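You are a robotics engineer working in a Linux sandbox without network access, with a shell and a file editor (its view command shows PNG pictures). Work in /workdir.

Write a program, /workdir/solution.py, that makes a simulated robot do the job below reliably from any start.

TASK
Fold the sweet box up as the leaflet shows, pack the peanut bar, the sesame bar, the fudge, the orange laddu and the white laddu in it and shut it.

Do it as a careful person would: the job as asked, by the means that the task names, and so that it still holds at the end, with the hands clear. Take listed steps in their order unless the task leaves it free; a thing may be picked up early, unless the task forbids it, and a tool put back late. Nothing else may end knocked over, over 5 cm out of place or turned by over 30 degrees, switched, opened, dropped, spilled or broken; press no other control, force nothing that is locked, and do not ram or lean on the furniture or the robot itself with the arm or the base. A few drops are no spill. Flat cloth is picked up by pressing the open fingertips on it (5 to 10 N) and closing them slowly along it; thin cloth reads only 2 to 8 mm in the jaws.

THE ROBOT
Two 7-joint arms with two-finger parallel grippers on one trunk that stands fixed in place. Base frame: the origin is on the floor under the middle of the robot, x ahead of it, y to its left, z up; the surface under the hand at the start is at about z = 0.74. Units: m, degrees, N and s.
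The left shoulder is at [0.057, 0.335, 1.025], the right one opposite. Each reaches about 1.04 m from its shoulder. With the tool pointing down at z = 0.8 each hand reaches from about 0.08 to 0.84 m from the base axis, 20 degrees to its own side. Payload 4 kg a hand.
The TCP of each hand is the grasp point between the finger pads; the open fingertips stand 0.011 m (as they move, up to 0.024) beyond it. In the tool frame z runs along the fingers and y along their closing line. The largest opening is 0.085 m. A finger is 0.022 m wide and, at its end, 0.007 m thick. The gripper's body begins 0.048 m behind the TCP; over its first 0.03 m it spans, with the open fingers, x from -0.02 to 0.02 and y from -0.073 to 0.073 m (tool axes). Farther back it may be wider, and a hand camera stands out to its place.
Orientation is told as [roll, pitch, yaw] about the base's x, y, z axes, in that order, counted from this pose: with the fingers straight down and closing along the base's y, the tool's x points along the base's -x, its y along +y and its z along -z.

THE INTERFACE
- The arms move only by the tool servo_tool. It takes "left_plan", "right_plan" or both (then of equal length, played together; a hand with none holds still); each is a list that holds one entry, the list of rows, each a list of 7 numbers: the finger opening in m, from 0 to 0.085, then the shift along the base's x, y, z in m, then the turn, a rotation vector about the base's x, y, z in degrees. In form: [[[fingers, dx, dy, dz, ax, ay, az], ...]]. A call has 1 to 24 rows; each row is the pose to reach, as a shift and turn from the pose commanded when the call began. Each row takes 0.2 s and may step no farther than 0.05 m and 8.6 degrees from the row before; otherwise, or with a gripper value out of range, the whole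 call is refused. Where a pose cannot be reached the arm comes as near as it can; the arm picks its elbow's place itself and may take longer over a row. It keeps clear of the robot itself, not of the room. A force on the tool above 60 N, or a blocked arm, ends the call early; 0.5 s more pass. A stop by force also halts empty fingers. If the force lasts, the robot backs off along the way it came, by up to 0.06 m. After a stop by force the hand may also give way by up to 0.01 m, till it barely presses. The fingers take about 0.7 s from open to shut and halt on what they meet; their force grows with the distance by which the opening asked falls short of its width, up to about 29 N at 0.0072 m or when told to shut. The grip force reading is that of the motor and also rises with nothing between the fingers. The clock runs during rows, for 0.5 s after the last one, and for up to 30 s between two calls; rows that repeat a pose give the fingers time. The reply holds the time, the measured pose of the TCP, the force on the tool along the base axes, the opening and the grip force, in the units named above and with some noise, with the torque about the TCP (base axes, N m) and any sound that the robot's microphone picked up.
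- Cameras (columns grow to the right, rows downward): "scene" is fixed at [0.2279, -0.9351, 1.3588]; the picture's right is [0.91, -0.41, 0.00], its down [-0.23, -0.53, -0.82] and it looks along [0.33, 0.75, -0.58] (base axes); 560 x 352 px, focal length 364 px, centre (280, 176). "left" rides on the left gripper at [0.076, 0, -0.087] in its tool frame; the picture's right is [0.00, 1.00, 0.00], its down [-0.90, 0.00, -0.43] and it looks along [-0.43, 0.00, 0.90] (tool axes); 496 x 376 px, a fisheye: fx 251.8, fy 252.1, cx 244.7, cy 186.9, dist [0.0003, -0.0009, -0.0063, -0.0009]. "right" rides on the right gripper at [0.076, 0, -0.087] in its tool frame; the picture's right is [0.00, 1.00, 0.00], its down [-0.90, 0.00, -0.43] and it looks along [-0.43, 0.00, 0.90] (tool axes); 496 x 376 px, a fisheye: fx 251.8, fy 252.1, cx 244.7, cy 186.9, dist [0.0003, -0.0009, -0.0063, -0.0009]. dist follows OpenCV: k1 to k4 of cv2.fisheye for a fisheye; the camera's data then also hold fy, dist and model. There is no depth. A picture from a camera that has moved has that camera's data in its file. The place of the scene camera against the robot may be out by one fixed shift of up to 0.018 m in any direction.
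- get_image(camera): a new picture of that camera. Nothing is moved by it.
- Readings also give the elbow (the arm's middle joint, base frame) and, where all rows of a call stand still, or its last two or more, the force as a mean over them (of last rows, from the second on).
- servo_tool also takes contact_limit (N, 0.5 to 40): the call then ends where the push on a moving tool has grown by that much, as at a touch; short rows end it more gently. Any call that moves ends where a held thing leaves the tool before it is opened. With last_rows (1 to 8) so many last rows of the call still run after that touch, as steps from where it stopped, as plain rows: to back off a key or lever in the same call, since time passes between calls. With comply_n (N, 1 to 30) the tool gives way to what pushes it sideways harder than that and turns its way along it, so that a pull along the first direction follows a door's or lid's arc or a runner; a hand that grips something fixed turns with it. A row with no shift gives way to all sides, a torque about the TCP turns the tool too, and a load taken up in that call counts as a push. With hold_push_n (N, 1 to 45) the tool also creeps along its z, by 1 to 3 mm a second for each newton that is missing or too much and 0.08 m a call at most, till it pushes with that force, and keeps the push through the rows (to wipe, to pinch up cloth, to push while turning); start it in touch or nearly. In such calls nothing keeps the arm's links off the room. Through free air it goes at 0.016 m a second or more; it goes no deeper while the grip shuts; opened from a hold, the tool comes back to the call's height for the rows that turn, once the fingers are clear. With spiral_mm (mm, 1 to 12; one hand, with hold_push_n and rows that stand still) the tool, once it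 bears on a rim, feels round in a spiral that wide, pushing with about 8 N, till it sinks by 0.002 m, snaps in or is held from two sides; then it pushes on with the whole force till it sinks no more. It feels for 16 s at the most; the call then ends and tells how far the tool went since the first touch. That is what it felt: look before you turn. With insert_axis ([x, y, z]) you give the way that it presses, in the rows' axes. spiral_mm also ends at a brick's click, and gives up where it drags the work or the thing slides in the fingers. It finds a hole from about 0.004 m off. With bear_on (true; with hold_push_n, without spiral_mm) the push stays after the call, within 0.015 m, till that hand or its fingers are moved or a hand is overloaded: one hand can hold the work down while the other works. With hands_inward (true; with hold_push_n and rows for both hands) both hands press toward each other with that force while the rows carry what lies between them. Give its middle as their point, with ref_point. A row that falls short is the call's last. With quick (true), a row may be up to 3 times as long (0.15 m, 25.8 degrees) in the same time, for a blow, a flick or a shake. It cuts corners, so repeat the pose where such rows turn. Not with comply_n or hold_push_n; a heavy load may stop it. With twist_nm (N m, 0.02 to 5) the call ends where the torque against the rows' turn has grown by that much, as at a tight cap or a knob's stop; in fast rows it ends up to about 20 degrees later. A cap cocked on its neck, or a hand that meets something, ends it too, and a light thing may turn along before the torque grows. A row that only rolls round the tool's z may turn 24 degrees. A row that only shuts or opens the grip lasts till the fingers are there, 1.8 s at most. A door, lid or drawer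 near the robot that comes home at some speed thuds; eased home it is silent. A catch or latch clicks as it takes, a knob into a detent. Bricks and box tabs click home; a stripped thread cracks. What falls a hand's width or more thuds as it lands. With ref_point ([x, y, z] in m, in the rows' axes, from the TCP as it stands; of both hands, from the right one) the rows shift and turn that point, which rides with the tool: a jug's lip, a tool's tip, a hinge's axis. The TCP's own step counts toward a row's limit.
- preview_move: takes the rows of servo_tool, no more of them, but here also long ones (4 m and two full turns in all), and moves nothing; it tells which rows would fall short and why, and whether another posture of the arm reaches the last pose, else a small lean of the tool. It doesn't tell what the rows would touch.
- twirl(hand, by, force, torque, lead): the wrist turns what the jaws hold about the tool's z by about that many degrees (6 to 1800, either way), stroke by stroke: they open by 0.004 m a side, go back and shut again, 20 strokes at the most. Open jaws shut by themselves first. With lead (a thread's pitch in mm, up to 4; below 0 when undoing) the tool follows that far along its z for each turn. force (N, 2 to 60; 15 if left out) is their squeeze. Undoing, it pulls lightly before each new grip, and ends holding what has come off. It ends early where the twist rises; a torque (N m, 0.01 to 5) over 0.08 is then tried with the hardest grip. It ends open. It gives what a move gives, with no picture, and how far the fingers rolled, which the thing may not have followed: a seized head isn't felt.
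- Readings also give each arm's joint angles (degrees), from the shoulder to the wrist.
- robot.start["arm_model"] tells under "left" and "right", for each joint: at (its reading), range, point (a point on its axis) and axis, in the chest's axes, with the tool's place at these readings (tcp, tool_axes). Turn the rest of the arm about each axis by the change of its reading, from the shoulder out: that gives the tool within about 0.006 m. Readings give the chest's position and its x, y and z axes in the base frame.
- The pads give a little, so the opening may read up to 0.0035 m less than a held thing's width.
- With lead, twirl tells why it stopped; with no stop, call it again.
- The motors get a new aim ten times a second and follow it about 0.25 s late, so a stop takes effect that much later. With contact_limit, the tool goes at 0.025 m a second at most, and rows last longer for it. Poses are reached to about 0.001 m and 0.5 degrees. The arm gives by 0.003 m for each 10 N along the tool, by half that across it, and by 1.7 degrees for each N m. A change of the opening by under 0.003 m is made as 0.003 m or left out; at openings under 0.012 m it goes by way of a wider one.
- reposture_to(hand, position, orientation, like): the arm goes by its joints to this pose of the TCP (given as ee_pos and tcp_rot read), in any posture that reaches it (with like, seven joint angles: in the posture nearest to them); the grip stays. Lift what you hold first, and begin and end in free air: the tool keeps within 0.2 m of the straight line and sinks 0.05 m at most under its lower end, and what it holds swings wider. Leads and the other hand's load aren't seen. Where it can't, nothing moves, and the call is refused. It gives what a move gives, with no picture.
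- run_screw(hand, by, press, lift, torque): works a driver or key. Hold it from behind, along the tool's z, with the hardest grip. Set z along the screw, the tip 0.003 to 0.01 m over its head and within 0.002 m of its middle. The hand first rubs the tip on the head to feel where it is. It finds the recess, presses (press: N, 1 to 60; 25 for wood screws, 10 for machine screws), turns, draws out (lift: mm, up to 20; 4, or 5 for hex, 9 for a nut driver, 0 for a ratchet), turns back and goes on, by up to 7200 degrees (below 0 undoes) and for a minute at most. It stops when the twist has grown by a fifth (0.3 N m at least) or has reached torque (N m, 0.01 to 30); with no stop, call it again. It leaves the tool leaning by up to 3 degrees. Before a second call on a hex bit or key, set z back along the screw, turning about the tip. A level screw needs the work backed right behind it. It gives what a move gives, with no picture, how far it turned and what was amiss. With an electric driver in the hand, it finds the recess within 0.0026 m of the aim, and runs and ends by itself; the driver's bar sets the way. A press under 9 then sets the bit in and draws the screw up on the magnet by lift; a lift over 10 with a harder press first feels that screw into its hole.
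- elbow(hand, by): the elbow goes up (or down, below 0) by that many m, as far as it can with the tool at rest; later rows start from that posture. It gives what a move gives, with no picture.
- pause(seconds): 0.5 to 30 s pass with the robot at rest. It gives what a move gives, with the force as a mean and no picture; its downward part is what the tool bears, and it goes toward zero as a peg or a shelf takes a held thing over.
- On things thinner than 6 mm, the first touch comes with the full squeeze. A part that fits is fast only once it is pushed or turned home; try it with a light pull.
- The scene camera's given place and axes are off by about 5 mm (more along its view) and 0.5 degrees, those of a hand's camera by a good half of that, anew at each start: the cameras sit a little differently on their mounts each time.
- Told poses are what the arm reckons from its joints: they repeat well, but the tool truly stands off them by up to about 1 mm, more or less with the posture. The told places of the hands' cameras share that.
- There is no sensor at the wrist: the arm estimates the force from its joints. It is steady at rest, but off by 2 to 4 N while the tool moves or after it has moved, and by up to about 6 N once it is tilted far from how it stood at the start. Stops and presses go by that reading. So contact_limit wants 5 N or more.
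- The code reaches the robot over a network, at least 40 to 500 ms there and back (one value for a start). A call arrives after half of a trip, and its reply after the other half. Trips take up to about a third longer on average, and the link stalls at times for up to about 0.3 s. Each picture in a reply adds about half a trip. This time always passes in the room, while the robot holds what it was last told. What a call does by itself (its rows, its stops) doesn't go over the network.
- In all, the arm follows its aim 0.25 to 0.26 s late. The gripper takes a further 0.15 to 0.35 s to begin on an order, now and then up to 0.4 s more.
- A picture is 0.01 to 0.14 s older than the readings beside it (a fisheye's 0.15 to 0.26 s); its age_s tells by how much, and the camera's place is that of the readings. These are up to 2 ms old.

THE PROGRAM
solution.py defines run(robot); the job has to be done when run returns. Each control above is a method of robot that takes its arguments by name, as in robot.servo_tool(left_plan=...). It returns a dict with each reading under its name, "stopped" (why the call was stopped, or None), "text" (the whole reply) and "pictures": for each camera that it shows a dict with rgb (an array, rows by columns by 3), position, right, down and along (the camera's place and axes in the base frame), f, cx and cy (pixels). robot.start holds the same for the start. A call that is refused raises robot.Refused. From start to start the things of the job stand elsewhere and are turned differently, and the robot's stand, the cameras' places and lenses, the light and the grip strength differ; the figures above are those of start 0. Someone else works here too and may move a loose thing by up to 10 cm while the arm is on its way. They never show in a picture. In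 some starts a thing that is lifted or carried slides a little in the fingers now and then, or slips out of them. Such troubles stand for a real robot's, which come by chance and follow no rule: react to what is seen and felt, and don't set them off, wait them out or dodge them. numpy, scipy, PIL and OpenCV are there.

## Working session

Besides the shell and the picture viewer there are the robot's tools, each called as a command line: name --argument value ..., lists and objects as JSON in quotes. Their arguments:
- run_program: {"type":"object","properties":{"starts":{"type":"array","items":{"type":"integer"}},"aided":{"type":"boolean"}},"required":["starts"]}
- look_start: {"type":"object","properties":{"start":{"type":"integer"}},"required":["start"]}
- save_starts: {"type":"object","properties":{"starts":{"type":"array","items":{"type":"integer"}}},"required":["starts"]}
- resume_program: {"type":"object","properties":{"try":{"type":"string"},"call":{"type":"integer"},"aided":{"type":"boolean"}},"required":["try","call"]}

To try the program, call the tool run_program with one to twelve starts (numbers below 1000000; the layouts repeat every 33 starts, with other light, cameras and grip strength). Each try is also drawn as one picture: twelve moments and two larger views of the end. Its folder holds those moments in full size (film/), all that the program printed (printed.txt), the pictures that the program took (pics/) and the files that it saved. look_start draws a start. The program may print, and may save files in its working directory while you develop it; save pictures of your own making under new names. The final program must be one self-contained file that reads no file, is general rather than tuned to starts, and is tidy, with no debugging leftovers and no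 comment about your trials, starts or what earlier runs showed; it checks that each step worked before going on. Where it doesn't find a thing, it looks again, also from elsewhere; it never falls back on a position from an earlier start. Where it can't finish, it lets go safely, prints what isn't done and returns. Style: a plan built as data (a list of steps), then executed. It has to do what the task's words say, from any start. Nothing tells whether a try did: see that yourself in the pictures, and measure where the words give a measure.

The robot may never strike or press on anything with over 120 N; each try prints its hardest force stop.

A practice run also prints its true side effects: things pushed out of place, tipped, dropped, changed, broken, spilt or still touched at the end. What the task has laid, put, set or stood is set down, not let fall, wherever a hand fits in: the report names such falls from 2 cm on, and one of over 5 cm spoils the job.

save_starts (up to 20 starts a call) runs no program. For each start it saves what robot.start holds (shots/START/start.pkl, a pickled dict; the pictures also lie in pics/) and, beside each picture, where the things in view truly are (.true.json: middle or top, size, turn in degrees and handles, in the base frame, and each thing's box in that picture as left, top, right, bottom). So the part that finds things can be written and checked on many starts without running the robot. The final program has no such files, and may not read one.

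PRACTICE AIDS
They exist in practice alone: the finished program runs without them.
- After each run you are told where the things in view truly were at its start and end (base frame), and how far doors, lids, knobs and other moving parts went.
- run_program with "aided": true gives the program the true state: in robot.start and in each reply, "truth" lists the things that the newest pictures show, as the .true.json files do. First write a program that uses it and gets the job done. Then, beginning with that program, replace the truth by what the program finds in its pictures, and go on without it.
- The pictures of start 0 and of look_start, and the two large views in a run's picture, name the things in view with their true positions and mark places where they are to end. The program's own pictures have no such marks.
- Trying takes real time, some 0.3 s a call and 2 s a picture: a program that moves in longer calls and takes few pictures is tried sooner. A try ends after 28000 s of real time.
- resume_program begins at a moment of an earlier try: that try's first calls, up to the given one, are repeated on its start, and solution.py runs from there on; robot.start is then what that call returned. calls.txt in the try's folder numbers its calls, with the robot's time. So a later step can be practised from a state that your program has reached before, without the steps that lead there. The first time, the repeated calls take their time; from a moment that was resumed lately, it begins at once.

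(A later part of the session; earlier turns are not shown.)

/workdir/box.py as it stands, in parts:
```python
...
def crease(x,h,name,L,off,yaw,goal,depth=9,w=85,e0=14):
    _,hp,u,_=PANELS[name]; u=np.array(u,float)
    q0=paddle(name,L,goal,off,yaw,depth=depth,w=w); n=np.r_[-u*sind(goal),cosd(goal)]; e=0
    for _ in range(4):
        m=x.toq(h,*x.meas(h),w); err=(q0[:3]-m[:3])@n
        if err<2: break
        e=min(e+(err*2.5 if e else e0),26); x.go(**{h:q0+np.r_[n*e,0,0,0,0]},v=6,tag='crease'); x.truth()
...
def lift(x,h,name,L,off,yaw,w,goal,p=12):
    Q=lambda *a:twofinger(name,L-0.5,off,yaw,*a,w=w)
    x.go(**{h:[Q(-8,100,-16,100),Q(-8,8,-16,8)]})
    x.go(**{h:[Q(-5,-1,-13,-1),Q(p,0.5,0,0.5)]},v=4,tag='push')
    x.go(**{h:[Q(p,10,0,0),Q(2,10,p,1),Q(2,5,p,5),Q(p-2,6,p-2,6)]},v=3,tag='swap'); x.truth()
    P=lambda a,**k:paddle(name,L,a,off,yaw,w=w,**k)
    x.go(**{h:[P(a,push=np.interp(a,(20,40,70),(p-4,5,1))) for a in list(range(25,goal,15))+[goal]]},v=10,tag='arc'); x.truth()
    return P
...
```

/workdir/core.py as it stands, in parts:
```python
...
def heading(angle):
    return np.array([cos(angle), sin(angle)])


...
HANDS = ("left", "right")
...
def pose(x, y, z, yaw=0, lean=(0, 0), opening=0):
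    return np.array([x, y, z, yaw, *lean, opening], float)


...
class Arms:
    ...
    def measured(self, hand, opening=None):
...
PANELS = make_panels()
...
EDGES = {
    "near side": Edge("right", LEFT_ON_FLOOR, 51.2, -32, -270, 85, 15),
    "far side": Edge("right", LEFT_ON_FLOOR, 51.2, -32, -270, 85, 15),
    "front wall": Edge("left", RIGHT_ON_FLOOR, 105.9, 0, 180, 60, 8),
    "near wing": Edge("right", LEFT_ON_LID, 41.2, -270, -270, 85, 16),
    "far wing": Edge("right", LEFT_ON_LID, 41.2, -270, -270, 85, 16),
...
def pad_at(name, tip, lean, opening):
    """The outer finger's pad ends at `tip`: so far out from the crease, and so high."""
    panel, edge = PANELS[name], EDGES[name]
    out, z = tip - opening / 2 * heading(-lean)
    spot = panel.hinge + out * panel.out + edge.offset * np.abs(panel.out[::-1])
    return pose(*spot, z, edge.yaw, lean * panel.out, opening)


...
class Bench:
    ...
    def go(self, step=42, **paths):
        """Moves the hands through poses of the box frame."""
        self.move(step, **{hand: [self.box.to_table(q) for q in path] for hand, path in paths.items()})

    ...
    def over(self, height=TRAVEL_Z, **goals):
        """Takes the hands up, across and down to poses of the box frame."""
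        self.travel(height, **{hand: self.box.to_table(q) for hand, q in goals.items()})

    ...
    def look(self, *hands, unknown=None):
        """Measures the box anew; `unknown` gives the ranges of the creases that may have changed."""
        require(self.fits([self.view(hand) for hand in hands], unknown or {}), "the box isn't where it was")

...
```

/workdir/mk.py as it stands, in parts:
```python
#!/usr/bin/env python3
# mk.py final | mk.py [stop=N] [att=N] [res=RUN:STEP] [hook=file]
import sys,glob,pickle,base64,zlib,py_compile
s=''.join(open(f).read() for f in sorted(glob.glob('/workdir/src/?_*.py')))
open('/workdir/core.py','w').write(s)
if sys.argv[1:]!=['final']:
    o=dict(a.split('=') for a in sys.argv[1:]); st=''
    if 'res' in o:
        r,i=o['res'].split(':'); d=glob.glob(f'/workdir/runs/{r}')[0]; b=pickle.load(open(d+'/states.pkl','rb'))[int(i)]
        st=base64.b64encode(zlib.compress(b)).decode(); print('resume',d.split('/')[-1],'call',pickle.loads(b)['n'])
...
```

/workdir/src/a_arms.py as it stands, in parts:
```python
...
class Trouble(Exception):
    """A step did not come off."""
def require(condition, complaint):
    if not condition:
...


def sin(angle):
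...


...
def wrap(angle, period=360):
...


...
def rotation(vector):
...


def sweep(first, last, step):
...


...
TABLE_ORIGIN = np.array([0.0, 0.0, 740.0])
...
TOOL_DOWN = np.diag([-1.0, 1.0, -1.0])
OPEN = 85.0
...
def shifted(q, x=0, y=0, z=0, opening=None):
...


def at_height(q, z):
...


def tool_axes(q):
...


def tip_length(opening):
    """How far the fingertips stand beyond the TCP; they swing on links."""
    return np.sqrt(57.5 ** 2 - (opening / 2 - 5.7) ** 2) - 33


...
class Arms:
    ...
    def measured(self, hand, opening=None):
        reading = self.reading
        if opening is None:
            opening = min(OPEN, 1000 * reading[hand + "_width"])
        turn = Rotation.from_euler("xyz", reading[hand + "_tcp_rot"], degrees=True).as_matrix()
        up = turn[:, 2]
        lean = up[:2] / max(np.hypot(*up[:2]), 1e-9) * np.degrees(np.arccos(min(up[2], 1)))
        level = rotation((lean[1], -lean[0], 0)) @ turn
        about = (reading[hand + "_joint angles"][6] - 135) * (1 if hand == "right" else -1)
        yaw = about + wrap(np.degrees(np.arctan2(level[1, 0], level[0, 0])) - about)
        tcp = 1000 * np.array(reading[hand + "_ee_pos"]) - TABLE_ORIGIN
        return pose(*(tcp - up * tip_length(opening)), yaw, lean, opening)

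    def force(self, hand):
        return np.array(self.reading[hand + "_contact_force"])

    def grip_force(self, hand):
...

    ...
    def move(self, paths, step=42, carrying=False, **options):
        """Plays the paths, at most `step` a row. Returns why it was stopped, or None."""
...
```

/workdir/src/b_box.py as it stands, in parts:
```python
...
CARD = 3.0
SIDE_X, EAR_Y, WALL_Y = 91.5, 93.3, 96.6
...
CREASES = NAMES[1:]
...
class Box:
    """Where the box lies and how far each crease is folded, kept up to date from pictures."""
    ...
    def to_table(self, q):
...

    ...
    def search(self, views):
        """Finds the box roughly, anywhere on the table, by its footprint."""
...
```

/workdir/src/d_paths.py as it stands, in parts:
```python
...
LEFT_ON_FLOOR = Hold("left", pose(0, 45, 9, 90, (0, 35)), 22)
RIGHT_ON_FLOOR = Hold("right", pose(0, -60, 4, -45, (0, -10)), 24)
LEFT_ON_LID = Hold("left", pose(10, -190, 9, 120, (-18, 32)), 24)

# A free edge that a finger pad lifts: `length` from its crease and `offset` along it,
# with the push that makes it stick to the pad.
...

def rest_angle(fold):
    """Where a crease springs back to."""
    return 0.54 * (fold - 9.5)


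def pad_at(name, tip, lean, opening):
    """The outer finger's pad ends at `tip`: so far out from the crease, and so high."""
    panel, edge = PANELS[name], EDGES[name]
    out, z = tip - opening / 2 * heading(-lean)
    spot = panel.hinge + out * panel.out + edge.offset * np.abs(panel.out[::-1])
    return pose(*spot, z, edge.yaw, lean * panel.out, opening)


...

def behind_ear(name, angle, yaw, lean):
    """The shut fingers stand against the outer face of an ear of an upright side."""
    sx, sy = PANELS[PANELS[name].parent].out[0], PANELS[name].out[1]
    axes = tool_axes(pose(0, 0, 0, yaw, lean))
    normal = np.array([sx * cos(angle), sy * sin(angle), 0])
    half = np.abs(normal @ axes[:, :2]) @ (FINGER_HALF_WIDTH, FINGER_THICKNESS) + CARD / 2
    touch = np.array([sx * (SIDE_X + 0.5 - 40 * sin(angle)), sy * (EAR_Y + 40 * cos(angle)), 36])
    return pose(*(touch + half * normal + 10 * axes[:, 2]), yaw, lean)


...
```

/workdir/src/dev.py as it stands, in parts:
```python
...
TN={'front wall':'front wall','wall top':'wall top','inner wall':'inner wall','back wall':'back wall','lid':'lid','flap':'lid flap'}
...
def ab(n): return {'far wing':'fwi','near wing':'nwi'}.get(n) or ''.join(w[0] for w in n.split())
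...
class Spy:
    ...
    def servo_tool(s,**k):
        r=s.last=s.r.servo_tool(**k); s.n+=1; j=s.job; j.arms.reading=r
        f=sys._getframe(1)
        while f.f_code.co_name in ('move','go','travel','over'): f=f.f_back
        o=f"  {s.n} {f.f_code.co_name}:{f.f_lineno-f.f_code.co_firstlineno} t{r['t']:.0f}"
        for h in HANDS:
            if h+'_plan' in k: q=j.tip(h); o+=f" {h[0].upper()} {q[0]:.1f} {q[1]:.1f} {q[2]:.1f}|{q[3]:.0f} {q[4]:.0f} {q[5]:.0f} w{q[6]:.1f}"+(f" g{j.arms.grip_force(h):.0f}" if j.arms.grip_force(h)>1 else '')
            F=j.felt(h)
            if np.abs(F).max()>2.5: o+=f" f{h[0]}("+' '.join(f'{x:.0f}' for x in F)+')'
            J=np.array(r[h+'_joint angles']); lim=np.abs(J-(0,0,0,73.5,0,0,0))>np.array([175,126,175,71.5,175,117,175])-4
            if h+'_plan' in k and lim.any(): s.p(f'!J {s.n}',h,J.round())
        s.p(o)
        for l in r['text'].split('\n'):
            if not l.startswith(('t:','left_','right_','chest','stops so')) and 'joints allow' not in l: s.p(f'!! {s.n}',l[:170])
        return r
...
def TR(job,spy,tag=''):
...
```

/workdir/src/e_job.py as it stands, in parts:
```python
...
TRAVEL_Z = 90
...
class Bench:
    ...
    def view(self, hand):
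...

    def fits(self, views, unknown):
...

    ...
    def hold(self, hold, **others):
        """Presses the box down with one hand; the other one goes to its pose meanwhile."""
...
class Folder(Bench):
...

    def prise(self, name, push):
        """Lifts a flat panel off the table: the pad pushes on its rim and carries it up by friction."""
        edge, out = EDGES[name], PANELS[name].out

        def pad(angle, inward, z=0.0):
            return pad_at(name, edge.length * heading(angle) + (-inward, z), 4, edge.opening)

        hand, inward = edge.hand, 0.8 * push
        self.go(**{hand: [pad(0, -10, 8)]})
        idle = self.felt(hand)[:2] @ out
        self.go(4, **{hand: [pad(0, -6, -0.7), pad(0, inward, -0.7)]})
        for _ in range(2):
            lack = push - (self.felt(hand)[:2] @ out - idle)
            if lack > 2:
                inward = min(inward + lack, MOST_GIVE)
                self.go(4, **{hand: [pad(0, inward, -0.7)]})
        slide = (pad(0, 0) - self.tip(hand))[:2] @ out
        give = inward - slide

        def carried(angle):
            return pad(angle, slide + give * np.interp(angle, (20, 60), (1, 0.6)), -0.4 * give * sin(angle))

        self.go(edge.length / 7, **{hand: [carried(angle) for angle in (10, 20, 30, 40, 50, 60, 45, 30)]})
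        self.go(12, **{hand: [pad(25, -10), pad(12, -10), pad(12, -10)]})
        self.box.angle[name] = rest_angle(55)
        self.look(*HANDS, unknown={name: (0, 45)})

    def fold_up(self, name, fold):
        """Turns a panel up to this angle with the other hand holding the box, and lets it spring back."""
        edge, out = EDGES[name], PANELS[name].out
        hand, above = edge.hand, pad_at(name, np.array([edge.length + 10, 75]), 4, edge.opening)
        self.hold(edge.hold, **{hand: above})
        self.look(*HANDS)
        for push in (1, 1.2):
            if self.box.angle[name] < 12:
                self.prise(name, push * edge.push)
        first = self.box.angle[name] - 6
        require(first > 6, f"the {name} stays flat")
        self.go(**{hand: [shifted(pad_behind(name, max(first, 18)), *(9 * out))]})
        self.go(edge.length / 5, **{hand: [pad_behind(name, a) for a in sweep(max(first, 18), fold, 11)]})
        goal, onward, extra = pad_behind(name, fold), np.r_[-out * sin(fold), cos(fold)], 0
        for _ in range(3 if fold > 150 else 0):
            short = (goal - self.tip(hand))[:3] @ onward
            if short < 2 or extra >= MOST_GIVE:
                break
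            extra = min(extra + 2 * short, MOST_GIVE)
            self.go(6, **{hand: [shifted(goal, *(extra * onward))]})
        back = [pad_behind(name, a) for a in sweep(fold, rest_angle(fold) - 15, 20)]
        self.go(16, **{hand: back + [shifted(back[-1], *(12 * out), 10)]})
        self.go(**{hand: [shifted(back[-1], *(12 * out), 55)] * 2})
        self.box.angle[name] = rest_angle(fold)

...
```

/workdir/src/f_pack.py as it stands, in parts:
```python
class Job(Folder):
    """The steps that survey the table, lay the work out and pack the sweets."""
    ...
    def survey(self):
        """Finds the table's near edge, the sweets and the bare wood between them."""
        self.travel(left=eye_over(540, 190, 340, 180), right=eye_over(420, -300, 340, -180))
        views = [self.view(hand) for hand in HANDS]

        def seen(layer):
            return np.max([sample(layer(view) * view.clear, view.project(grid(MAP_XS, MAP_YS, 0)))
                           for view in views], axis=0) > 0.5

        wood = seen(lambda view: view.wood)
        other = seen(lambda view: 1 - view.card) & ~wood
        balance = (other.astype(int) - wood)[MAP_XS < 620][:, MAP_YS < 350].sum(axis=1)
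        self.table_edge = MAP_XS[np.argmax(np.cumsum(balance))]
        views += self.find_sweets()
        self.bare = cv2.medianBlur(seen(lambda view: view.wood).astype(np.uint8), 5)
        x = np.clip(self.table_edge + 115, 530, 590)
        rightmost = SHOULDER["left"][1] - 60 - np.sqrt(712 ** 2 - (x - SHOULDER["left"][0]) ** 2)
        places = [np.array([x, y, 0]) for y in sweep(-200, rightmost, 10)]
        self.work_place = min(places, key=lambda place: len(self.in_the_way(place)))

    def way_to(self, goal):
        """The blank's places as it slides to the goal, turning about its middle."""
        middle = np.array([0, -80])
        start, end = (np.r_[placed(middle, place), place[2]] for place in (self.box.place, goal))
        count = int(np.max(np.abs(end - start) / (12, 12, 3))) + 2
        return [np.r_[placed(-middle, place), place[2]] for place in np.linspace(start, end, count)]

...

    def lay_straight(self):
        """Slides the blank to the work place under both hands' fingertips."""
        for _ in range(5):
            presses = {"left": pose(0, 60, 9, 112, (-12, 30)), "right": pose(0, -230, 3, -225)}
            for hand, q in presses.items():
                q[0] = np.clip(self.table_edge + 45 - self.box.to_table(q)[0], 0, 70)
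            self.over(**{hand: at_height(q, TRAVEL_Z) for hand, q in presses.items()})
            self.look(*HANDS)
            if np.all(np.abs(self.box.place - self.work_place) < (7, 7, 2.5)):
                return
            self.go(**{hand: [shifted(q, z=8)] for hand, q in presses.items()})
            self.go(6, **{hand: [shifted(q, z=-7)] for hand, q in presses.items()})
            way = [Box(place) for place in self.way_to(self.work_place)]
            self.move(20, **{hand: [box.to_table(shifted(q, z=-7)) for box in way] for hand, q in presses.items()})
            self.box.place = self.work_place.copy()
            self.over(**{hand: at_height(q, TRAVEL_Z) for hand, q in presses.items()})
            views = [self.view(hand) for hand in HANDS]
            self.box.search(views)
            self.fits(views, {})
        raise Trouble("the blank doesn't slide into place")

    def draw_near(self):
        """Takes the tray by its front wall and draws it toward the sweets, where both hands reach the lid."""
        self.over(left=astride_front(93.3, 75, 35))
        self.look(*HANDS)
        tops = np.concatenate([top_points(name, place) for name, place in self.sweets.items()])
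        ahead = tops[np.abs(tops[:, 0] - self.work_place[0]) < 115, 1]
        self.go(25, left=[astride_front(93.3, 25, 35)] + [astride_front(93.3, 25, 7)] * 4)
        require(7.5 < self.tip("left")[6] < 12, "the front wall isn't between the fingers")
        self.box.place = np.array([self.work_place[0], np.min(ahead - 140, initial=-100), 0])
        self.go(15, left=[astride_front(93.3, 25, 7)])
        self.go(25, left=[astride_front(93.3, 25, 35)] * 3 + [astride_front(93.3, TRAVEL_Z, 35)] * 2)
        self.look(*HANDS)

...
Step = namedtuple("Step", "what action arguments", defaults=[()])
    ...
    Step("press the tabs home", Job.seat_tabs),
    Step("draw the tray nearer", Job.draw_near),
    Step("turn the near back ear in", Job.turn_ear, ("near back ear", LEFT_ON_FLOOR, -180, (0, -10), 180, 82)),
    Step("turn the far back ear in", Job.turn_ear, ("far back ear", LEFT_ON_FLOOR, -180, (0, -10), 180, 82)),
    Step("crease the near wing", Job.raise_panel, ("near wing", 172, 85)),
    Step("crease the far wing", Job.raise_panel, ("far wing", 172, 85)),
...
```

resume_program --try "034_start0" --call 39 --aided true

```text
start 0: the program ran to its end; ended at 132 s after 75 calls; force stops 0; side effects: wj box is still touched; picture: runs/035_start0/film.png
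truly, at the start (base frame, m): sweet box middle [0.576, -0.261, 0.741], turned -168.0 degrees; peanut bar middle [0.748, 0.195, 0.75], turned -121.0 degrees; sweet box inside top [0.576, -0.262, 0.743], turned -168.0 degrees; sesame bar middle [0.549, 0.277, 0.75], turned 161.0 degrees; fudge middle [0.521, 0.137, 0.751], turned 123.0 degrees; orange laddu middle [0.523, 0.026, 0.756], turned -5.0 degrees; white laddu middle [0.687, 0.113, 0.756], turned 163.0 degrees; sweet box front wall middle [0.551, -0.141, 0.741], turned to -0.0 degrees (shut 90.0, open 0.0); sweet box right front ear middle [0.437, -0.165, 0.741], turned to -0.0 degrees (shut 90.0, open 0.0); sweet box wall top middle [0.545, -0.113, 0.741], turned to -0.0 degrees (shut 90.0, open 0.0); sweet box right side middle [0.461, -0.285, 0.741], turned to 0.0 degrees (shut 90.0, open 0.0); sweet box inner wall middle [0.539, -0.085, 0.741], turned to 0.0 degrees (shut 90.0, open 0.0); sweet box left front ear middle [0.666, -0.117, 0.741], turned to -0.0 degrees (shut 90.0, open 0.0); sweet box left side middle [0.691, -0.237, 0.741], turned to 0.0 degrees (shut 90.0, open 0.0); sweet box back wall middle [0.601, -0.38, 0.741], turned to -0.0 degrees (shut 90.0, open 0.0); sweet box right back ear middle [0.486, -0.404, 0.741], turned to 0.0 degrees (shut 90.0, open 0.0)
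truly, at the end (base frame, m): sweet box middle [0.524, -0.208, 0.741], turned -179.0 degrees; peanut bar middle [0.748, 0.195, 0.75], turned -121.0 degrees; sweet box inside top [0.524, -0.21, 0.743], turned -179.0 degrees; sesame bar middle [0.549, 0.277, 0.75], turned 161.0 degrees; fudge middle [0.521, 0.137, 0.751], turned 123.0 degrees; orange laddu middle [0.523, 0.026, 0.756], turned -5.0 degrees; white laddu middle [0.687, 0.113, 0.756], turned 163.0 degrees; sweet box left side middle [0.638, -0.206, 0.753], turned to 27.2 degrees (shut 90.0, open 0.0); sweet box front wall middle [0.522, -0.086, 0.742], turned to 0.1 degrees (shut 90.0, open 0.0); sweet box wall top middle [0.521, -0.057, 0.742], turned to -0.0 degrees (shut 90.0, open 0.0); sweet box left back ear middle [0.64, -0.328, 0.753], turned to 0.1 degrees (shut 90.0, open 0.0); sweet box inner wall middle [0.521, -0.028, 0.742], turned to -0.0 degrees (shut 90.0, open 0.0); sweet box left front ear middle [0.636, -0.084, 0.753], turned to 0.0 degrees (shut 90.0, open 0.0); sweet box right side middle [0.407, -0.21, 0.742], turned to 0.0 degrees (shut 90.0, open 0.0); sweet box right front ear middle [0.405, -0.087, 0.742], turned to 0.0 degrees (shut 90.0, open 0.0); sweet box back wall middle [0.526, -0.33, 0.741], turned to 0.0 degrees (shut 90.0, open 0.0)
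truly, parts that move: sweet box front wall turns from 90 (shut) to 0 (open) degrees: -0 at the start, -0 to 0.1 on the way, 0.1 at the end; sweet box right front ear turns from 90 (shut) to 0 (open) degrees: -0 at the start, -0 to -0 on the way, 0 at the end; sweet box wall top turns from 90 (shut) to 0 (open) degrees: -0 at the start, -0 to -0 on the way, -0 at the end; sweet box right side turns from 90 (shut) to 0 (open) degrees: 0 at the start, 0 to 0.1 on the way, 0 at the end; sweet box inner wall turns from 90 (shut) to 0 (open) degrees: 0 at the start, 0 to 0 on the way, -0 at the end; sweet box left front ear turns from 90 (shut) to 0 (open) degrees: -0 at the start, -0 to -0 on the way, 0 at the end; sweet box left side turns from 90 (shut) to 0 (open) degrees: 0 at the start, 0 to 60.7 on the way, 27.2 at the end; sweet box back wall turns from 90 (shut) to 0 (open) degrees: -0 at the start, -0 to -0 on the way, 0 at the end
```

```bash
cd /workdir && ./lg 1 | grep -v 'hold:'
```

```text
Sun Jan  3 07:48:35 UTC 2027
## /workdir/runs/035_start0
== 4 fold the near side up (call 39, t 46)
 V44 205 0.65 at [ 532.1 -220.7 1.4] err [-0.3 1.9 -0.1]
  45 HOOK:7 t52 fl(-2 0 20) R -108.5 -32.4 9.8|-270 -2 0 w84.8
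  46 HOOK:7 t53 fl(-1 -1 19) R -104.4 -32.1 1.3|-270 -2 0 w84.8
  47 HOOK:9 t55 L -0.7 45.4 8.7|90 -1 36 w0.0 g19 fl(-1 3 21) R -68.0 -31.8 42.1|-270 -2 0 w84.8
 T 12 22 [3.7 0.1 1.5]
  48 HOOK:11 t57 fl(-1 3 21) R -108.5 -31.5 12.4|-270 -2 0 w84.8
 T  [3.7 0.1 1.5]
 V54 211 0.66 at [ 534.7 -218.4 3.1] err [-0.3 2. -0.1]
  55 HOOK:7 t63 fl(-1 1 22) R -108.2 -32.0 9.2|-270 -2 0 w84.8
  56 HOOK:7 t64 fl(-1 1 22) R -103.9 -31.9 1.3|-270 -2 0 w85.0
  57 HOOK:9 t66 L 2.8 45.3 8.6|90 -1 36 w0.0 g19 fl(-1 4 23) R -65.4 -31.6 41.9|-270 -2 0 w84.8
 T 15 22 [6.5 1.4 2.5]
  58 HOOK:11 t68 fl(0 4 24) R -109.2 -31.7 11.7|-270 -2 0 w84.8
 T  [6.5 1.4 2.5]
 V63 214 0.67 at [ 540. -215.2 5.8] err [-0. 1.8 -0.1]
  64 HOOK:7 t73 fl(-1 0 19) R -108.7 -32.0 8.7|-270 -2 0 w84.8
  65 HOOK:7 t74 fl(-1 0 19) R -103.9 -32.0 1.4|-270 -2 0 w85.0
  66 HOOK:9 t76 L 2.3 45.8 8.6|90 -1 36 w0.0 g19 fl(-2 4 21) R -64.4 -32.1 42.0|-270 -2 0 w84.8
 T 18 22 [8.6 2.4 3. ]
  67 HOOK:11 t79 fl(-2 4 21) R -108.5 -32.1 11.8|-270 -2 0 w84.8
 T  [8.6 2.4 3. ]
 V72 195 0.61 at [ 547.9 -211.3 8.7] err [-0.5 1.9 0. ]
  73 HOOK:7 t84 fl(0 -1 19) R -108.7 -32.1 9.3|-270 -2 0 w84.8
  74 HOOK:7 t85 fl(0 -1 19) R -104.8 -32.0 1.4|-270 -2 0 w84.8
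  75 HOOK:9 t87 L 2.2 47.0 8.9|90 -1 36 w0.0 g19 fl(1 6 21) R -62.2 -31.9 42.2|-270 -2 0 w84.8
 T 21 22 [10.3  4.1  3.2]
  76 HOOK:11 t89 fl(1 6 20) R -109.6 -31.7 12.7|-270 -2 0 w84.8
 T  [10.3  4.1  3.2]
 V81 230 0.72 at [ 557.3 -206.9 12.4] err [-0.3 1.3 0.3]
  82 HOOK:7 t95 fl(-1 0 19) R 108.3 -31.5 9.4|-270 2 0 w84.8
  83 HOOK:7 t96 fl(-1 0 19) R 103.7 -31.5 1.4|-270 2 0 w84.8
  84 HOOK:9 t98 L 0.1 44.4 8.8|89 0 36 w0.0 g20 fl(-3 1 20) R 66.8 -31.7 42.1|-270 2 0 w84.8
 T 12 40 [-6.1 -1.9 -2.6]
  85 HOOK:11 t100 fl(-4 1 20) R 109.1 -31.6 12.0|-270 2 0 w84.8
 T  [-6.1 -1.9 -2.6]
 V91 235 0.75 at [ 550.7 -206.9 10.1] err [-0.3 1.1 0. ]
  92 HOOK:7 t106 fl(-1 1 22) R 107.5 -31.1 9.2|-270 2 0 w84.8
  93 HOOK:7 t107 fl(-1 2 22) R 104.0 -31.6 1.1|-270 2 0 w84.8
  94 HOOK:9 t109 L -1.1 42.2 8.8|90 0 36 w0.0 g19 fl(-4 3 25) R 65.3 -32.1 40.8|-270 2 0 w84.8
 T 15 40 [-6.3 -2.1 -2.7]
  95 HOOK:11 t111 fl(-4 3 25) R 108.6 -32.2 11.6|-270 2 0 w84.8
 T  [-6.3 -2.1 -2.7]
 V100 224 0.71 at [ 543.4 -206.8 7.9] err [-0.4 1.2 0.3]
  101 HOOK:7 t116 fl(0 -1 20) R 108.6 -32.3 9.7|-270 2 0 w84.8
  102 HOOK:7 t117 fl(0 0 20) R 104.1 -31.6 1.1|-270 2 0 w85.0
  103 HOOK:9 t119 L -0.5 42.0 8.8|89 0 36 w0.0 g19 fl(-2 2 20) R 63.9 -31.6 41.7|-270 2 0 w84.8
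 T 18 40 [-10.4  -1.4  -3.8] fs=3
  104 HOOK:11 t120 fl(-2 2 20) R 108.7 -32.0 11.5|-270 2 0 w84.8
 T  [-10.4  -1.4  -3.8] fs=3
 V110 234 0.74 at [ 533.5 -206.6 4.3] err [-0.3 1.6 0.2]
  111 HOOK:7 t128 fl(-2 3 24) R 108.0 -31.9 9.7|-270 2 0 w84.8
  112 HOOK:7 t129 fl(-2 3 24) R 104.0 -32.4 1.1|-270 2 0 w84.8
  113 HOOK:9 t131 L -1.1 42.3 9.0|90 0 36 w0.0 g19 fl(-4 3 26) R 63.3 -34.5 41.9|-270 2 0 w85.0 fr(5 -4 -1)
 T 21 40 [-9.9 -1.4 -3.6] fs=61
  114 HOOK:11 t132 fl(-4 3 25) R 108.6 -32.2 11.8|-270 2 0 w84.8
 T  [-9.9 -1.4 -3.6] fs=27
```

```bash
cd /workdir && grep -ln "bear_on" *.py runs/*/*.py 2>/dev/null | head; grep -n "bear_on" *.py | head -5 | cut -c1-220; ls runs/013*; grep -il "bear\|pushes with" runs/*/log.txt runs/*/printed.txt | head; grep -ih "bear\|pushes with" runs/*/log.txt runs/*/printed.txt | head -8 | cut -c1-250
```

```text
calls.txt
film
film.png
log.txt
out.pkl
pics
printed.txt
solution.py
```

```bash
cd /workdir
cat > h1.py <<'E'
def HOOK(job,spy):
    for name,trials in (('near side',[(20,30),(24,40)]),('far side',[(20,20),(24,30)])):
        edge,out=EDGES[name],PANELS[name].out
        def pad(angle,inward,z=0.0): return pad_at(name,edge.length*heading(angle)+(-inward,z),3,edge.opening)
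        for inward,first in trials:
            job.over(left=pose(-25*out[0],-10,14,90,(0,35)),right=pad(0,-10,75)); job.look(*HANDS)
            job.go(right=[pad(0,-8,8)]); job.go(5,right=[pad(0,-4,-0.5)])
            r=job.arms.reading=spy.servo_tool(left_plan=[[[0]*7]*10],hold_push_n=40,bear_on=True,insert_axis=[0,0,-1])
            job.go(46,right=[pad(0,inward/2,-.5),pad(0,inward,-.5),pad(0,inward,-.5),pad(first,inward,-2),pad(50,inward*.8,-4),pad(60,inward*.6,-4)])
            TR(job,spy,f'{inward} {first}')
            job.go(15,right=[pad(45,5),pad(25,-10),pad(12,-10)])
            A,tp=TR(job,spy); job.box.angle[name]=A[name]; job.box.place=tp
            r=job.arms.reading=spy.servo_tool(left_plan=[[[0,0,0,.02,0,0,0],[0,0,0,.05,0,0,0]]])
            job.arms.aim['left']=job.arms.measured('left',0)
            if A[name]>12: break
E
./mk.py att=1 res=034_start0:4 stop=4 hook=h1.py
```

```text
resume 034_start0 call 39
```

resume_program --try "034_start0" --call 39 --aided true

```text
start 0: the program ran to its end; ended at 74 s after 19 calls; force stops 1, the hardest at 66 N; side effects: none; picture: runs/036_start0/film.png
truly, at the start (base frame, m): sweet box middle [0.576, -0.261, 0.741], turned -168.0 degrees; peanut bar middle [0.748, 0.195, 0.75], turned -121.0 degrees; sweet box inside top [0.576, -0.262, 0.743], turned -168.0 degrees; sesame bar middle [0.549, 0.277, 0.75], turned 161.0 degrees; fudge middle [0.521, 0.137, 0.751], turned 123.0 degrees; orange laddu middle [0.523, 0.026, 0.756], turned -5.0 degrees; white laddu middle [0.687, 0.113, 0.756], turned 163.0 degrees; sweet box front wall middle [0.551, -0.141, 0.741], turned to -0.0 degrees (shut 90.0, open 0.0); sweet box right front ear middle [0.437, -0.165, 0.741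], turned to -0.0 degrees (shut 90.0, open 0.0); sweet box wall top middle [0.545, -0.113, 0.741], turned to -0.0 degrees (shut 90.0, open 0.0); sweet box right side middle [0.461, -0.285, 0.741], turned to 0.0 degrees (shut 90.0, open 0.0); sweet box inner wall middle [0.539, -0.085, 0.741], turned to 0.0 degrees (shut 90.0, open 0.0); sweet box left front ear middle [0.666, -0.117, 0.741], turned to -0.0 degrees (shut 90.0, open 0.0); sweet box left side middle [0.691, -0.237, 0.741], turned to 0.0 degrees (shut 90.0, open 0.0); sweet box back wall middle [0.601, -0.38, 0.741], turned to -0.0 degrees (shut 90.0, open 0.0); sweet box right back ear middle [0.486, -0.404, 0.741], turned to 0.0 degrees (shut 90.0, open 0.0)
truly, at the end (base frame, m): sweet box middle [0.541, -0.223, 0.742], turned -178.0 degrees; peanut bar middle [0.748, 0.195, 0.75], turned -121.0 degrees; sweet box inside top [0.541, -0.225, 0.743], turned -178.0 degrees; sesame bar middle [0.549, 0.277, 0.75], turned 161.0 degrees; fudge middle [0.521, 0.137, 0.751], turned 123.0 degrees; orange laddu middle [0.523, 0.026, 0.756], turned -5.0 degrees; sweet box left side middle [0.658, -0.219, 0.742], turned to 0.0 degrees (shut 90.0, open 0.0); sweet box back wall middle [0.546, -0.345, 0.742], turned to 0.0 degrees (shut 90.0, open 0.0); sweet box front wall middle [0.537, -0.101, 0.742], turned to 0.0 degrees (shut 90.0, open 0.0); sweet box right side middle [0.424, -0.228, 0.743], turned to 2.9 degrees (shut 90.0, open 0.0); sweet box left front ear middle [0.654, -0.096, 0.742], turned to 0.0 degrees (shut 90.0, open 0.0); sweet box wall top middle [0.536, -0.072, 0.742], turned to -0.0 degrees (shut 90.0, open 0.0); sweet box right back ear middle [0.429, -0.349, 0.743], turned to 0.1 degrees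 (shut 90.0, open 0.0); sweet box left back ear middle [0.663, -0.341, 0.742], turned to 0.1 degrees (shut 90.0, open 0.0); sweet box inner wall middle [0.535, -0.044, 0.742], turned to -0.0 degrees (shut 90.0, open 0.0); sweet box right front ear middle [0.42, -0.105, 0.743], turned to 0.0 degrees (shut 90.0, open 0.0)
truly, parts that move: sweet box front wall turns from 90 (shut) to 0 (open) degrees: -0 at the start, -0 to 0.1 on the way, 0 at the end; sweet box right front ear turns from 90 (shut) to 0 (open) degrees: -0 at the start, -0 to -0 on the way, 0 at the end; sweet box wall top turns from 90 (shut) to 0 (open) degrees: -0 at the start, -0 to -0 on the way, -0 at the end; sweet box right side turns from 90 (shut) to 0 (open) degrees: 0 at the start, 0 to 2.9 on the way, 2.9 at the end; sweet box inner wall turns from 90 (shut) to 0 (open) degrees: 0 at the start, 0 to 0 on the way, -0 at the end; sweet box left front ear turns from 90 (shut) to 0 (open) degrees: -0 at the start, -0 to -0 on the way, 0 at the end; sweet box left side turns from 90 (shut) to 0 (open) degrees: 0 at the start, 0 to 0 on the way, 0 at the end; sweet box back wall turns from 90 (shut) to 0 (open) degrees: -0 at the start, -0 to -0 on the way, 0 at the end
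```

```bash
cd /workdir && ./lg 1 | grep -v 'HOOK:[67]'
```

```text
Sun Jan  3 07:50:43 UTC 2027
## /workdir/runs/036_start0
== 4 fold the near side up (call 39, t 46)
  40 HOOK:5 t49 L 24.6 -10.2 13.9|90 0 35 w0.0 g23 R -110.1 -31.7 77.5|-270 -3 0 w84.8
 V42 232 0.69 at [ 532.7 -219.7 1.4] err [ 1.1 1.9 -0.2]
  46 HOOK:8 t56 fl(-10 13 40) R -63.1 -32.3 42.1|-270 -3 0 w84.8
 T 20 30 [ 0.9 -4.1  0. ]
  47 HOOK:10 t58 fl(-10 13 40) R -110.3 -32.5 12.4|-270 -3 0 w84.8
 T  [ 1.1 -4.1 -0.1]
  48 HOOK:12 t59 L 21.6 -7.4 26.1|90 0 35 w0.0 g24
  49 HOOK:5 t61 L 25.2 -10.2 14.5|90 0 35 w0.0 g24 R -109.8 -32.7 77.1|-270 -3 0 w84.8
 V51 235 0.71 at [ 533.3 -220.9 1.3] err [0.1 1.9 0.1]
  55 HOOK:8 t68 fl(-2 8 38) R -60.4 -31.9 42.3|-270 -3 0 w84.8
 T 24 40 [15.1 -4.7  0.5] ns=3
  56 HOOK:10 t70 fl(-2 8 38) R -109.9 -32.0 13.2|-270 -3 0 w84.8
 T  [15.1 -4.9  0.7] ns=3
  57 HOOK:12 t71 L 10.9 -7.7 24.5|89 1 35 w0.0 g23
  58 HOOK:5 t73 L 18.6 1.3 103.8|99 7 38 w0.0 g24 R -13.6 -15.4 105.7|-267 4 0 w84.8
!! 58 stopped in row 8 (left hand): the force on the tool passed its limit at 66 N (the readings are from after the stop) (hand on the other arm); the commanded pose is now the
XX s.items()})
    ~~~~~~~~~~~^^^^^^^^^^^^^^^^^^^^^^^^^^^^^^^^^^^^^^^^^^^^^^^^^^^^^^^^^^^^^^^^^^^^^
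  File "solution.py", line 787, in travel
    self.move(**{hand: [at_height(q, max(q[2], height)) for q in (self.arms.aim[hand], goal)] + [goal]
    ~~~~~~~~~^^^^^^^^^^^^^^^^^^^^^^^^^^^^^^^^^^^^^^^^^^^^^^^^^^^^^^^^^^^^^^^^^^^^^^^^^^^^^^^^^^^^^^^^^
                 for hand, goal in goals.items()})
                 ^^^^^^^^^^^^^^^^^^^^^^^^^^^^^^^^^
  File "solution.py", line 777, in move
    require(not stopped, f"a move was stopped: {stopped}")
    ~~~~~~~^^^^^^^^^^^^^^^^^^^^^^^^^^^^^^^^^^^^^^^^^^^^^^^
  File "solution.py", line 26, in require
    raise Trouble(complaint)
<run_path>.Trouble: a move was stopped: stopped in row 8 (left hand): the force on the tool passed its limit at 66 N (the readings are from after the stop) (hand on the other arm); the commanded pose is now the measured one
```

```bash
cd /workdir
python3 - <<'E'
def sub(p,a,b):
    s=open(p).read(); assert s.count(a)==1,(p,a,s.count(a)); open(p,'w').write(s.replace(a,b))
def between(p,a,b,new):
    s=open(p).read(); i=s.index(a); j=s.index(b,i); open(p,'w').write(s[:i]+new+s[j:])
open('ed.py','w').write('''def sub(p,a,b):
    p='/workdir/src/'+p; s=open(p).read(); assert s.count(a)==1,(p,a,s.count(a)); open(p,'w').write(s.replace(a,b))
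def between(p,a,b,new):
    p='/workdir/src/'+p; s=open(p).read(); i=s.index(a); j=s.index(b,i) if b else len(s); open(p,'w').write(s[:i]+new+s[j:])
A,B,C,D,E,F='a_arms.py b_box.py c_sweets.py d_paths.py e_job.py f_pack.py'.split()
''')
E
python3 - <<'X'
from ed import *
sub(A,'''def tip_length(opening):''','''def attitude(turn, about):
    """The yaw (near `about`) and the lean of a tool that is turned so from pointing down."""
    up = turn[:, 2]
    lean = up[:2] / max(np.hypot(*up[:2]), 1e-9) * np.degrees(np.arccos(min(up[2], 1)))
    level = rotation((lean[1], -lean[0], 0)) @ turn
    return about + wrap(np.degrees(np.arctan2(level[1, 0], level[0, 0])) - about), lean


def tip_length(opening):''')
between(A,'''        up = turn[:, 2]
        lean = up''','    def force(','''        about = (reading[hand + "_joint angles"][6] - 135) * (1 if hand == "right" else -1)
        tcp = 1000 * np.array(reading[hand + "_ee_pos"]) - TABLE_ORIGIN
        return pose(*(tcp - turn[:, 2] * tip_length(opening)), *attitude(turn, about), opening)

''')
between(D,'# A free edge that','def rest_angle','''# A hand that pinches a wall and tips the box up by it, so that a flat panel's rim comes off the table.
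Prop = namedtuple("Prop", "wall pose tilt lift")

# A panel's free edge, `length` from its crease, where a hand takes it `offset` along the crease.
# One without a prop hangs over the table's edge.
Edge = namedtuple("Edge", "hand length offset yaw hold prop")
EDGES = {
    "near side": Edge("right", 51.2, -32, -270, LEFT_ON_FLOOR, None),
    "far side": Edge("right", 51.2, -32, -270, LEFT_ON_FLOOR,
                     Prop("near side", pose(-SIDE_X, -32, 30, 90, (0, 32)), 15, 0)),
    "front wall": Edge("left", 105.9, 0, 180, RIGHT_ON_FLOOR,
                       Prop("near side", pose(-SIDE_X, -20, 25, -270, (0, -15)), 3, 34)),
    "near wing": Edge("right", 41.2, -270, -270, LEFT_ON_LID, None),
    "far wing": Edge("right", 41.2, -270, -270, LEFT_ON_LID,
                     Prop("near wing", pose(-86.8, -270, 20, 90, (0, 35)), 15, 0)),
    "flap": Edge("right", 42.0, 0, -180, LEFT_ON_LID, Prop("front wall", pose(0, 93.3, 25, 180), 8, 0)),
}


''')
between(D,'def pad_at(','def behind_ear','''def on_wall(prop, angle, opening):
    """The fingers are on both faces of a wall that is folded to this angle."""
    _, hinge, out, _ = PANELS[prop.wall]
    turn, pivot = rotation(np.array([out[1], -out[0], 0]) * (angle - 90)), np.array([*hinge, CARD / 2])
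    yaw, lean = attitude(turn @ tool_axes(prop.pose) @ TOOL_DOWN, prop.pose[3])
    return pose(*(pivot + turn @ (prop.pose[:3] - pivot)), yaw, lean, opening)


def pad_at(name, tip, lean, opening=OPEN):
    """The outer finger's pad ends at `tip`: so far out from the crease, and so high."""
    panel, edge = PANELS[name], EDGES[name]
    out, z = tip - opening / 2 * heading(-lean)
    spot = panel.hinge + out * panel.out + edge.offset * np.abs(panel.out[::-1])
    return pose(*spot, z, edge.yaw, lean * panel.out, opening)


def pad_behind(name, angle):
    """The pad pushes against the rim and the outer face of a panel."""
    edge = EDGES[name]
    lean, depth = np.interp(angle, (60, 90), (10, 0)), np.interp(angle, (30, 50, 90), (18, 13, 9))
    push = np.interp(angle, (30, 50, 80), (8, 5, 0)) * min(1, 60 / edge.length)
    rim = edge.length * heading(angle) + CARD / 2 * (heading(angle - 90) + (0, 1))
    if edge.prop and angle < 90:
        depth = min(depth, rim[1] - 1.5)
    tip = rim - depth * heading(max(angle, 90 - lean)) - (push, 0)
    return pad_at(name, tip, lean, np.interp(angle, (40, 90), (OPEN, 36)))


''')
between(E,'    def prise(','        goal, onward, extra','''    def prise(self, name):
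        """Starts the fold of a flat panel: one hand tips the box up and backs it, the other takes the rim
        on its outer pad and presses the card behind the crease down with its inner finger."""
        edge, out = EDGES[name], PANELS[name].out
        hand, helper, prop = edge.hand, edge.hold.hand, edge.prop

        def pad(inward, z, lean):
            return pad_at(name, np.array([edge.length - inward, z]), lean)

        def pinch(share, push=0, opening=0):
            q = on_wall(prop, self.box.angle[prop.wall] - share * prop.tilt, opening)
            return shifted(q, *(push * out), share * prop.lift)

        self.over(**{hand: pad(-14, 80, 12), helper: shifted(pinch(0, opening=40), z=60)})
        self.look(*HANDS)
        self.go(25, **{helper: [pinch(0, opening=40)] * 2 + [pinch(0)] * 3})
        require(1 < self.tip(helper)[6] < 12, f"the {prop.wall} isn't between the fingers")
        self.go(12, **{helper: [pinch(0.5), pinch(1)]})
        self.go(20, **{hand: [pad(-10, 3, 12), pad(-10, 3, 12), pad(6, 3, 12)]})
        self.go(9, **{hand: [pad(16, 3, 12), pad(16, 3, 12), pad(17, 1, -1), pad(20, 13, -8)],
                      helper: [pinch(1, 9), pinch(1, 9), pinch(0, 9)]})
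        self.go(12, **{hand: [pad(4, 10, 4), pad(-12, 12, 10), pad(-12, 30, 10)], helper: [pinch(0)]})
        self.go(**{helper: [pinch(0, opening=40)] * 3})
        self.over(**{hand: pad(-12, 70, 4), helper: shifted(pinch(0, opening=40), z=60)})
        self.look(*HANDS, unknown={name: (0, 45)})

    def fold_up(self, name, fold):
        """Turns a panel up to this angle with the other hand holding the box, and lets it spring back."""
        edge, out = EDGES[name], PANELS[name].out
        if edge.prop and edge.length * sin(self.box.angle[name]) < 8:
            self.prise(name)
        hand, above = edge.hand, pad_at(name, np.array([edge.length + 12, 70]), 4)
        self.hold(edge.hold, **{hand: above})
        self.look(*HANDS)
        path = [pad_behind(name, a) for a in sweep(max(self.box.angle[name] - 3, 0), fold, 11)]
        self.go(25, **{hand: [shifted(path[0], *(18 * out))]})
        self.go(edge.length / 5, **{hand: [path[0]] + path})
''')
between(F,'    def lay_straight(','    def draw_near','''    def lay_straight(self):
        """Slides the blank to the work place under both hands' fingertips, which slip a little."""
        for attempt in range(6):
            presses = {"left": pose(0, 60, 9, 112, (-12, 30)), "right": pose(0, -230, 3, -225)}
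            for q in presses.values():
                q[0] = np.clip(self.table_edge + 45 - self.box.to_table(q)[0], 0, 70)
            self.over(**{hand: at_height(q, TRAVEL_Z) for hand, q in presses.items()})
            views = [self.view(hand) for hand in HANDS]
            if attempt:
                self.box.search(views)
            require(self.fits(views, {}), "the blank isn't where it was")
            if np.all(np.abs(self.box.place - self.work_place) < (7, 10, 2.5)):
                return
            self.go(**{hand: [shifted(q, z=8)] for hand, q in presses.items()})
            self.go(6, **{hand: [shifted(q, z=-6)] for hand, q in presses.items()})
            paths = {}
            for hand, q in presses.items():
                path = [Box(place).to_table(shifted(q, z=-6)) for place in self.way_to(self.work_place)]
                way = (path[-1] - path[0])[:2]
                slip = way * (0.08 + 4 / max(np.linalg.norm(way), 4))
                paths[hand] = [shifted(q, *(slip * k / (len(path) - 1))) for k, q in enumerate(path)]
            self.move(**paths)
            self.box.place = self.work_place.copy()
        raise Trouble("the blank doesn't slide into place")

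''')
sub(F,"/ (12, 12, 3))) + 2","/ (18, 18, 4))) + 2")
sub(F,"x = np.clip(self.table_edge + 115, 530, 590)","x = min(self.table_edge + 105, 585)")
sub(F,'''    Step("draw the tray nearer", Job.draw_near),
''','')
sub(F,'''    Step("crease the near wing"''','''    Step("draw the tray nearer", Job.draw_near),
    Step("crease the near wing"''')
# harness: compact log with true angles
sub('dev.py',"""        s.p(o)
""","""        A={t['name'][10:]:t['now'] for t in r.get('truth') or [] if 'now' in t}
        for n in CREASES:
            if abs(A.get(TN[n],s.A.get(n,0))-s.A.get(n,0))>2.5: s.A[n]=A[TN[n]]; o+=f" *{ab(n)}{s.A[n]:.0f}"
        s.p(o)
""")
sub('dev.py',"s.n=0;","s.n=0; s.A={}; np.set_printoptions(suppress=True);")
sub('dev.py',"""f" {h[0].upper()} {q[0]:.1f} {q[1]:.1f} {q[2]:.1f}|{q[3]:.0f} {q[4]:.0f} {q[5]:.0f} w{q[6]:.1f}"+(f" g{j.arms.grip_force(h):.0f}" if j.arms.grip_force(h)>1 else '')""",
"""f" {h[0].upper()}{q[0]:.0f},{q[1]:.0f},{q[2]:.0f}"+(f" w{q[6]:.1f} g{j.arms.grip_force(h):.0f}" if j.arms.grip_force(h)>1 and q[6]>.3 else '')""")
X
cat > lg <<'E'
#!/usr/bin/env python3
# lg N [from-step [to-step]] : logs of last N runs; quiet lines dropped unless -v ; -q only steps/troubles
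import sys,glob,re,os
a=[x for x in sys.argv[1:] if x[0]!='-']; v='-v' in sys.argv; q='-q' in sys.argv
R=sorted(glob.glob('/workdir/runs/*')); ds=R[-int(a[0]):] if a[0].isdigit() else glob.glob('/workdir/runs/'+a[0])
lo=int(a[1]) if len(a)>1 else 0; hi=int(a[2]) if len(a)>2 else 99
os.system('date +%d/%H:%M')
for d in ds:
    print('##',d.split('/')[-1]); st=0
    for l in open(d+'/log.txt'):
        l=l.rstrip()
        m=re.match(r'== (\d+)',l)
        if m: st=int(m[1])
        if not lo<=st<=hi and not l.startswith(('XX','!')): continue
        if q and not l.startswith(('XX','!','== DONE')): continue
        if q and 'click' in l: continue
        if not v and re.match(r'  \d+ ',l) and not re.search(r'\*| w\d|[( ]-?([5-9]|\d\d)[ )]',l[l.find(' t'):]): continue
        if not v and re.match(r'  \d+ hold',l) and '*' not in l: continue
        print((f'[{st}]' if q else '')+re.sub(r'-0\b(?!\.)','0',re.sub(r' t\d+ ',' ',l)).strip())
E
./mk.py att=1
```

```text
(no output)
```

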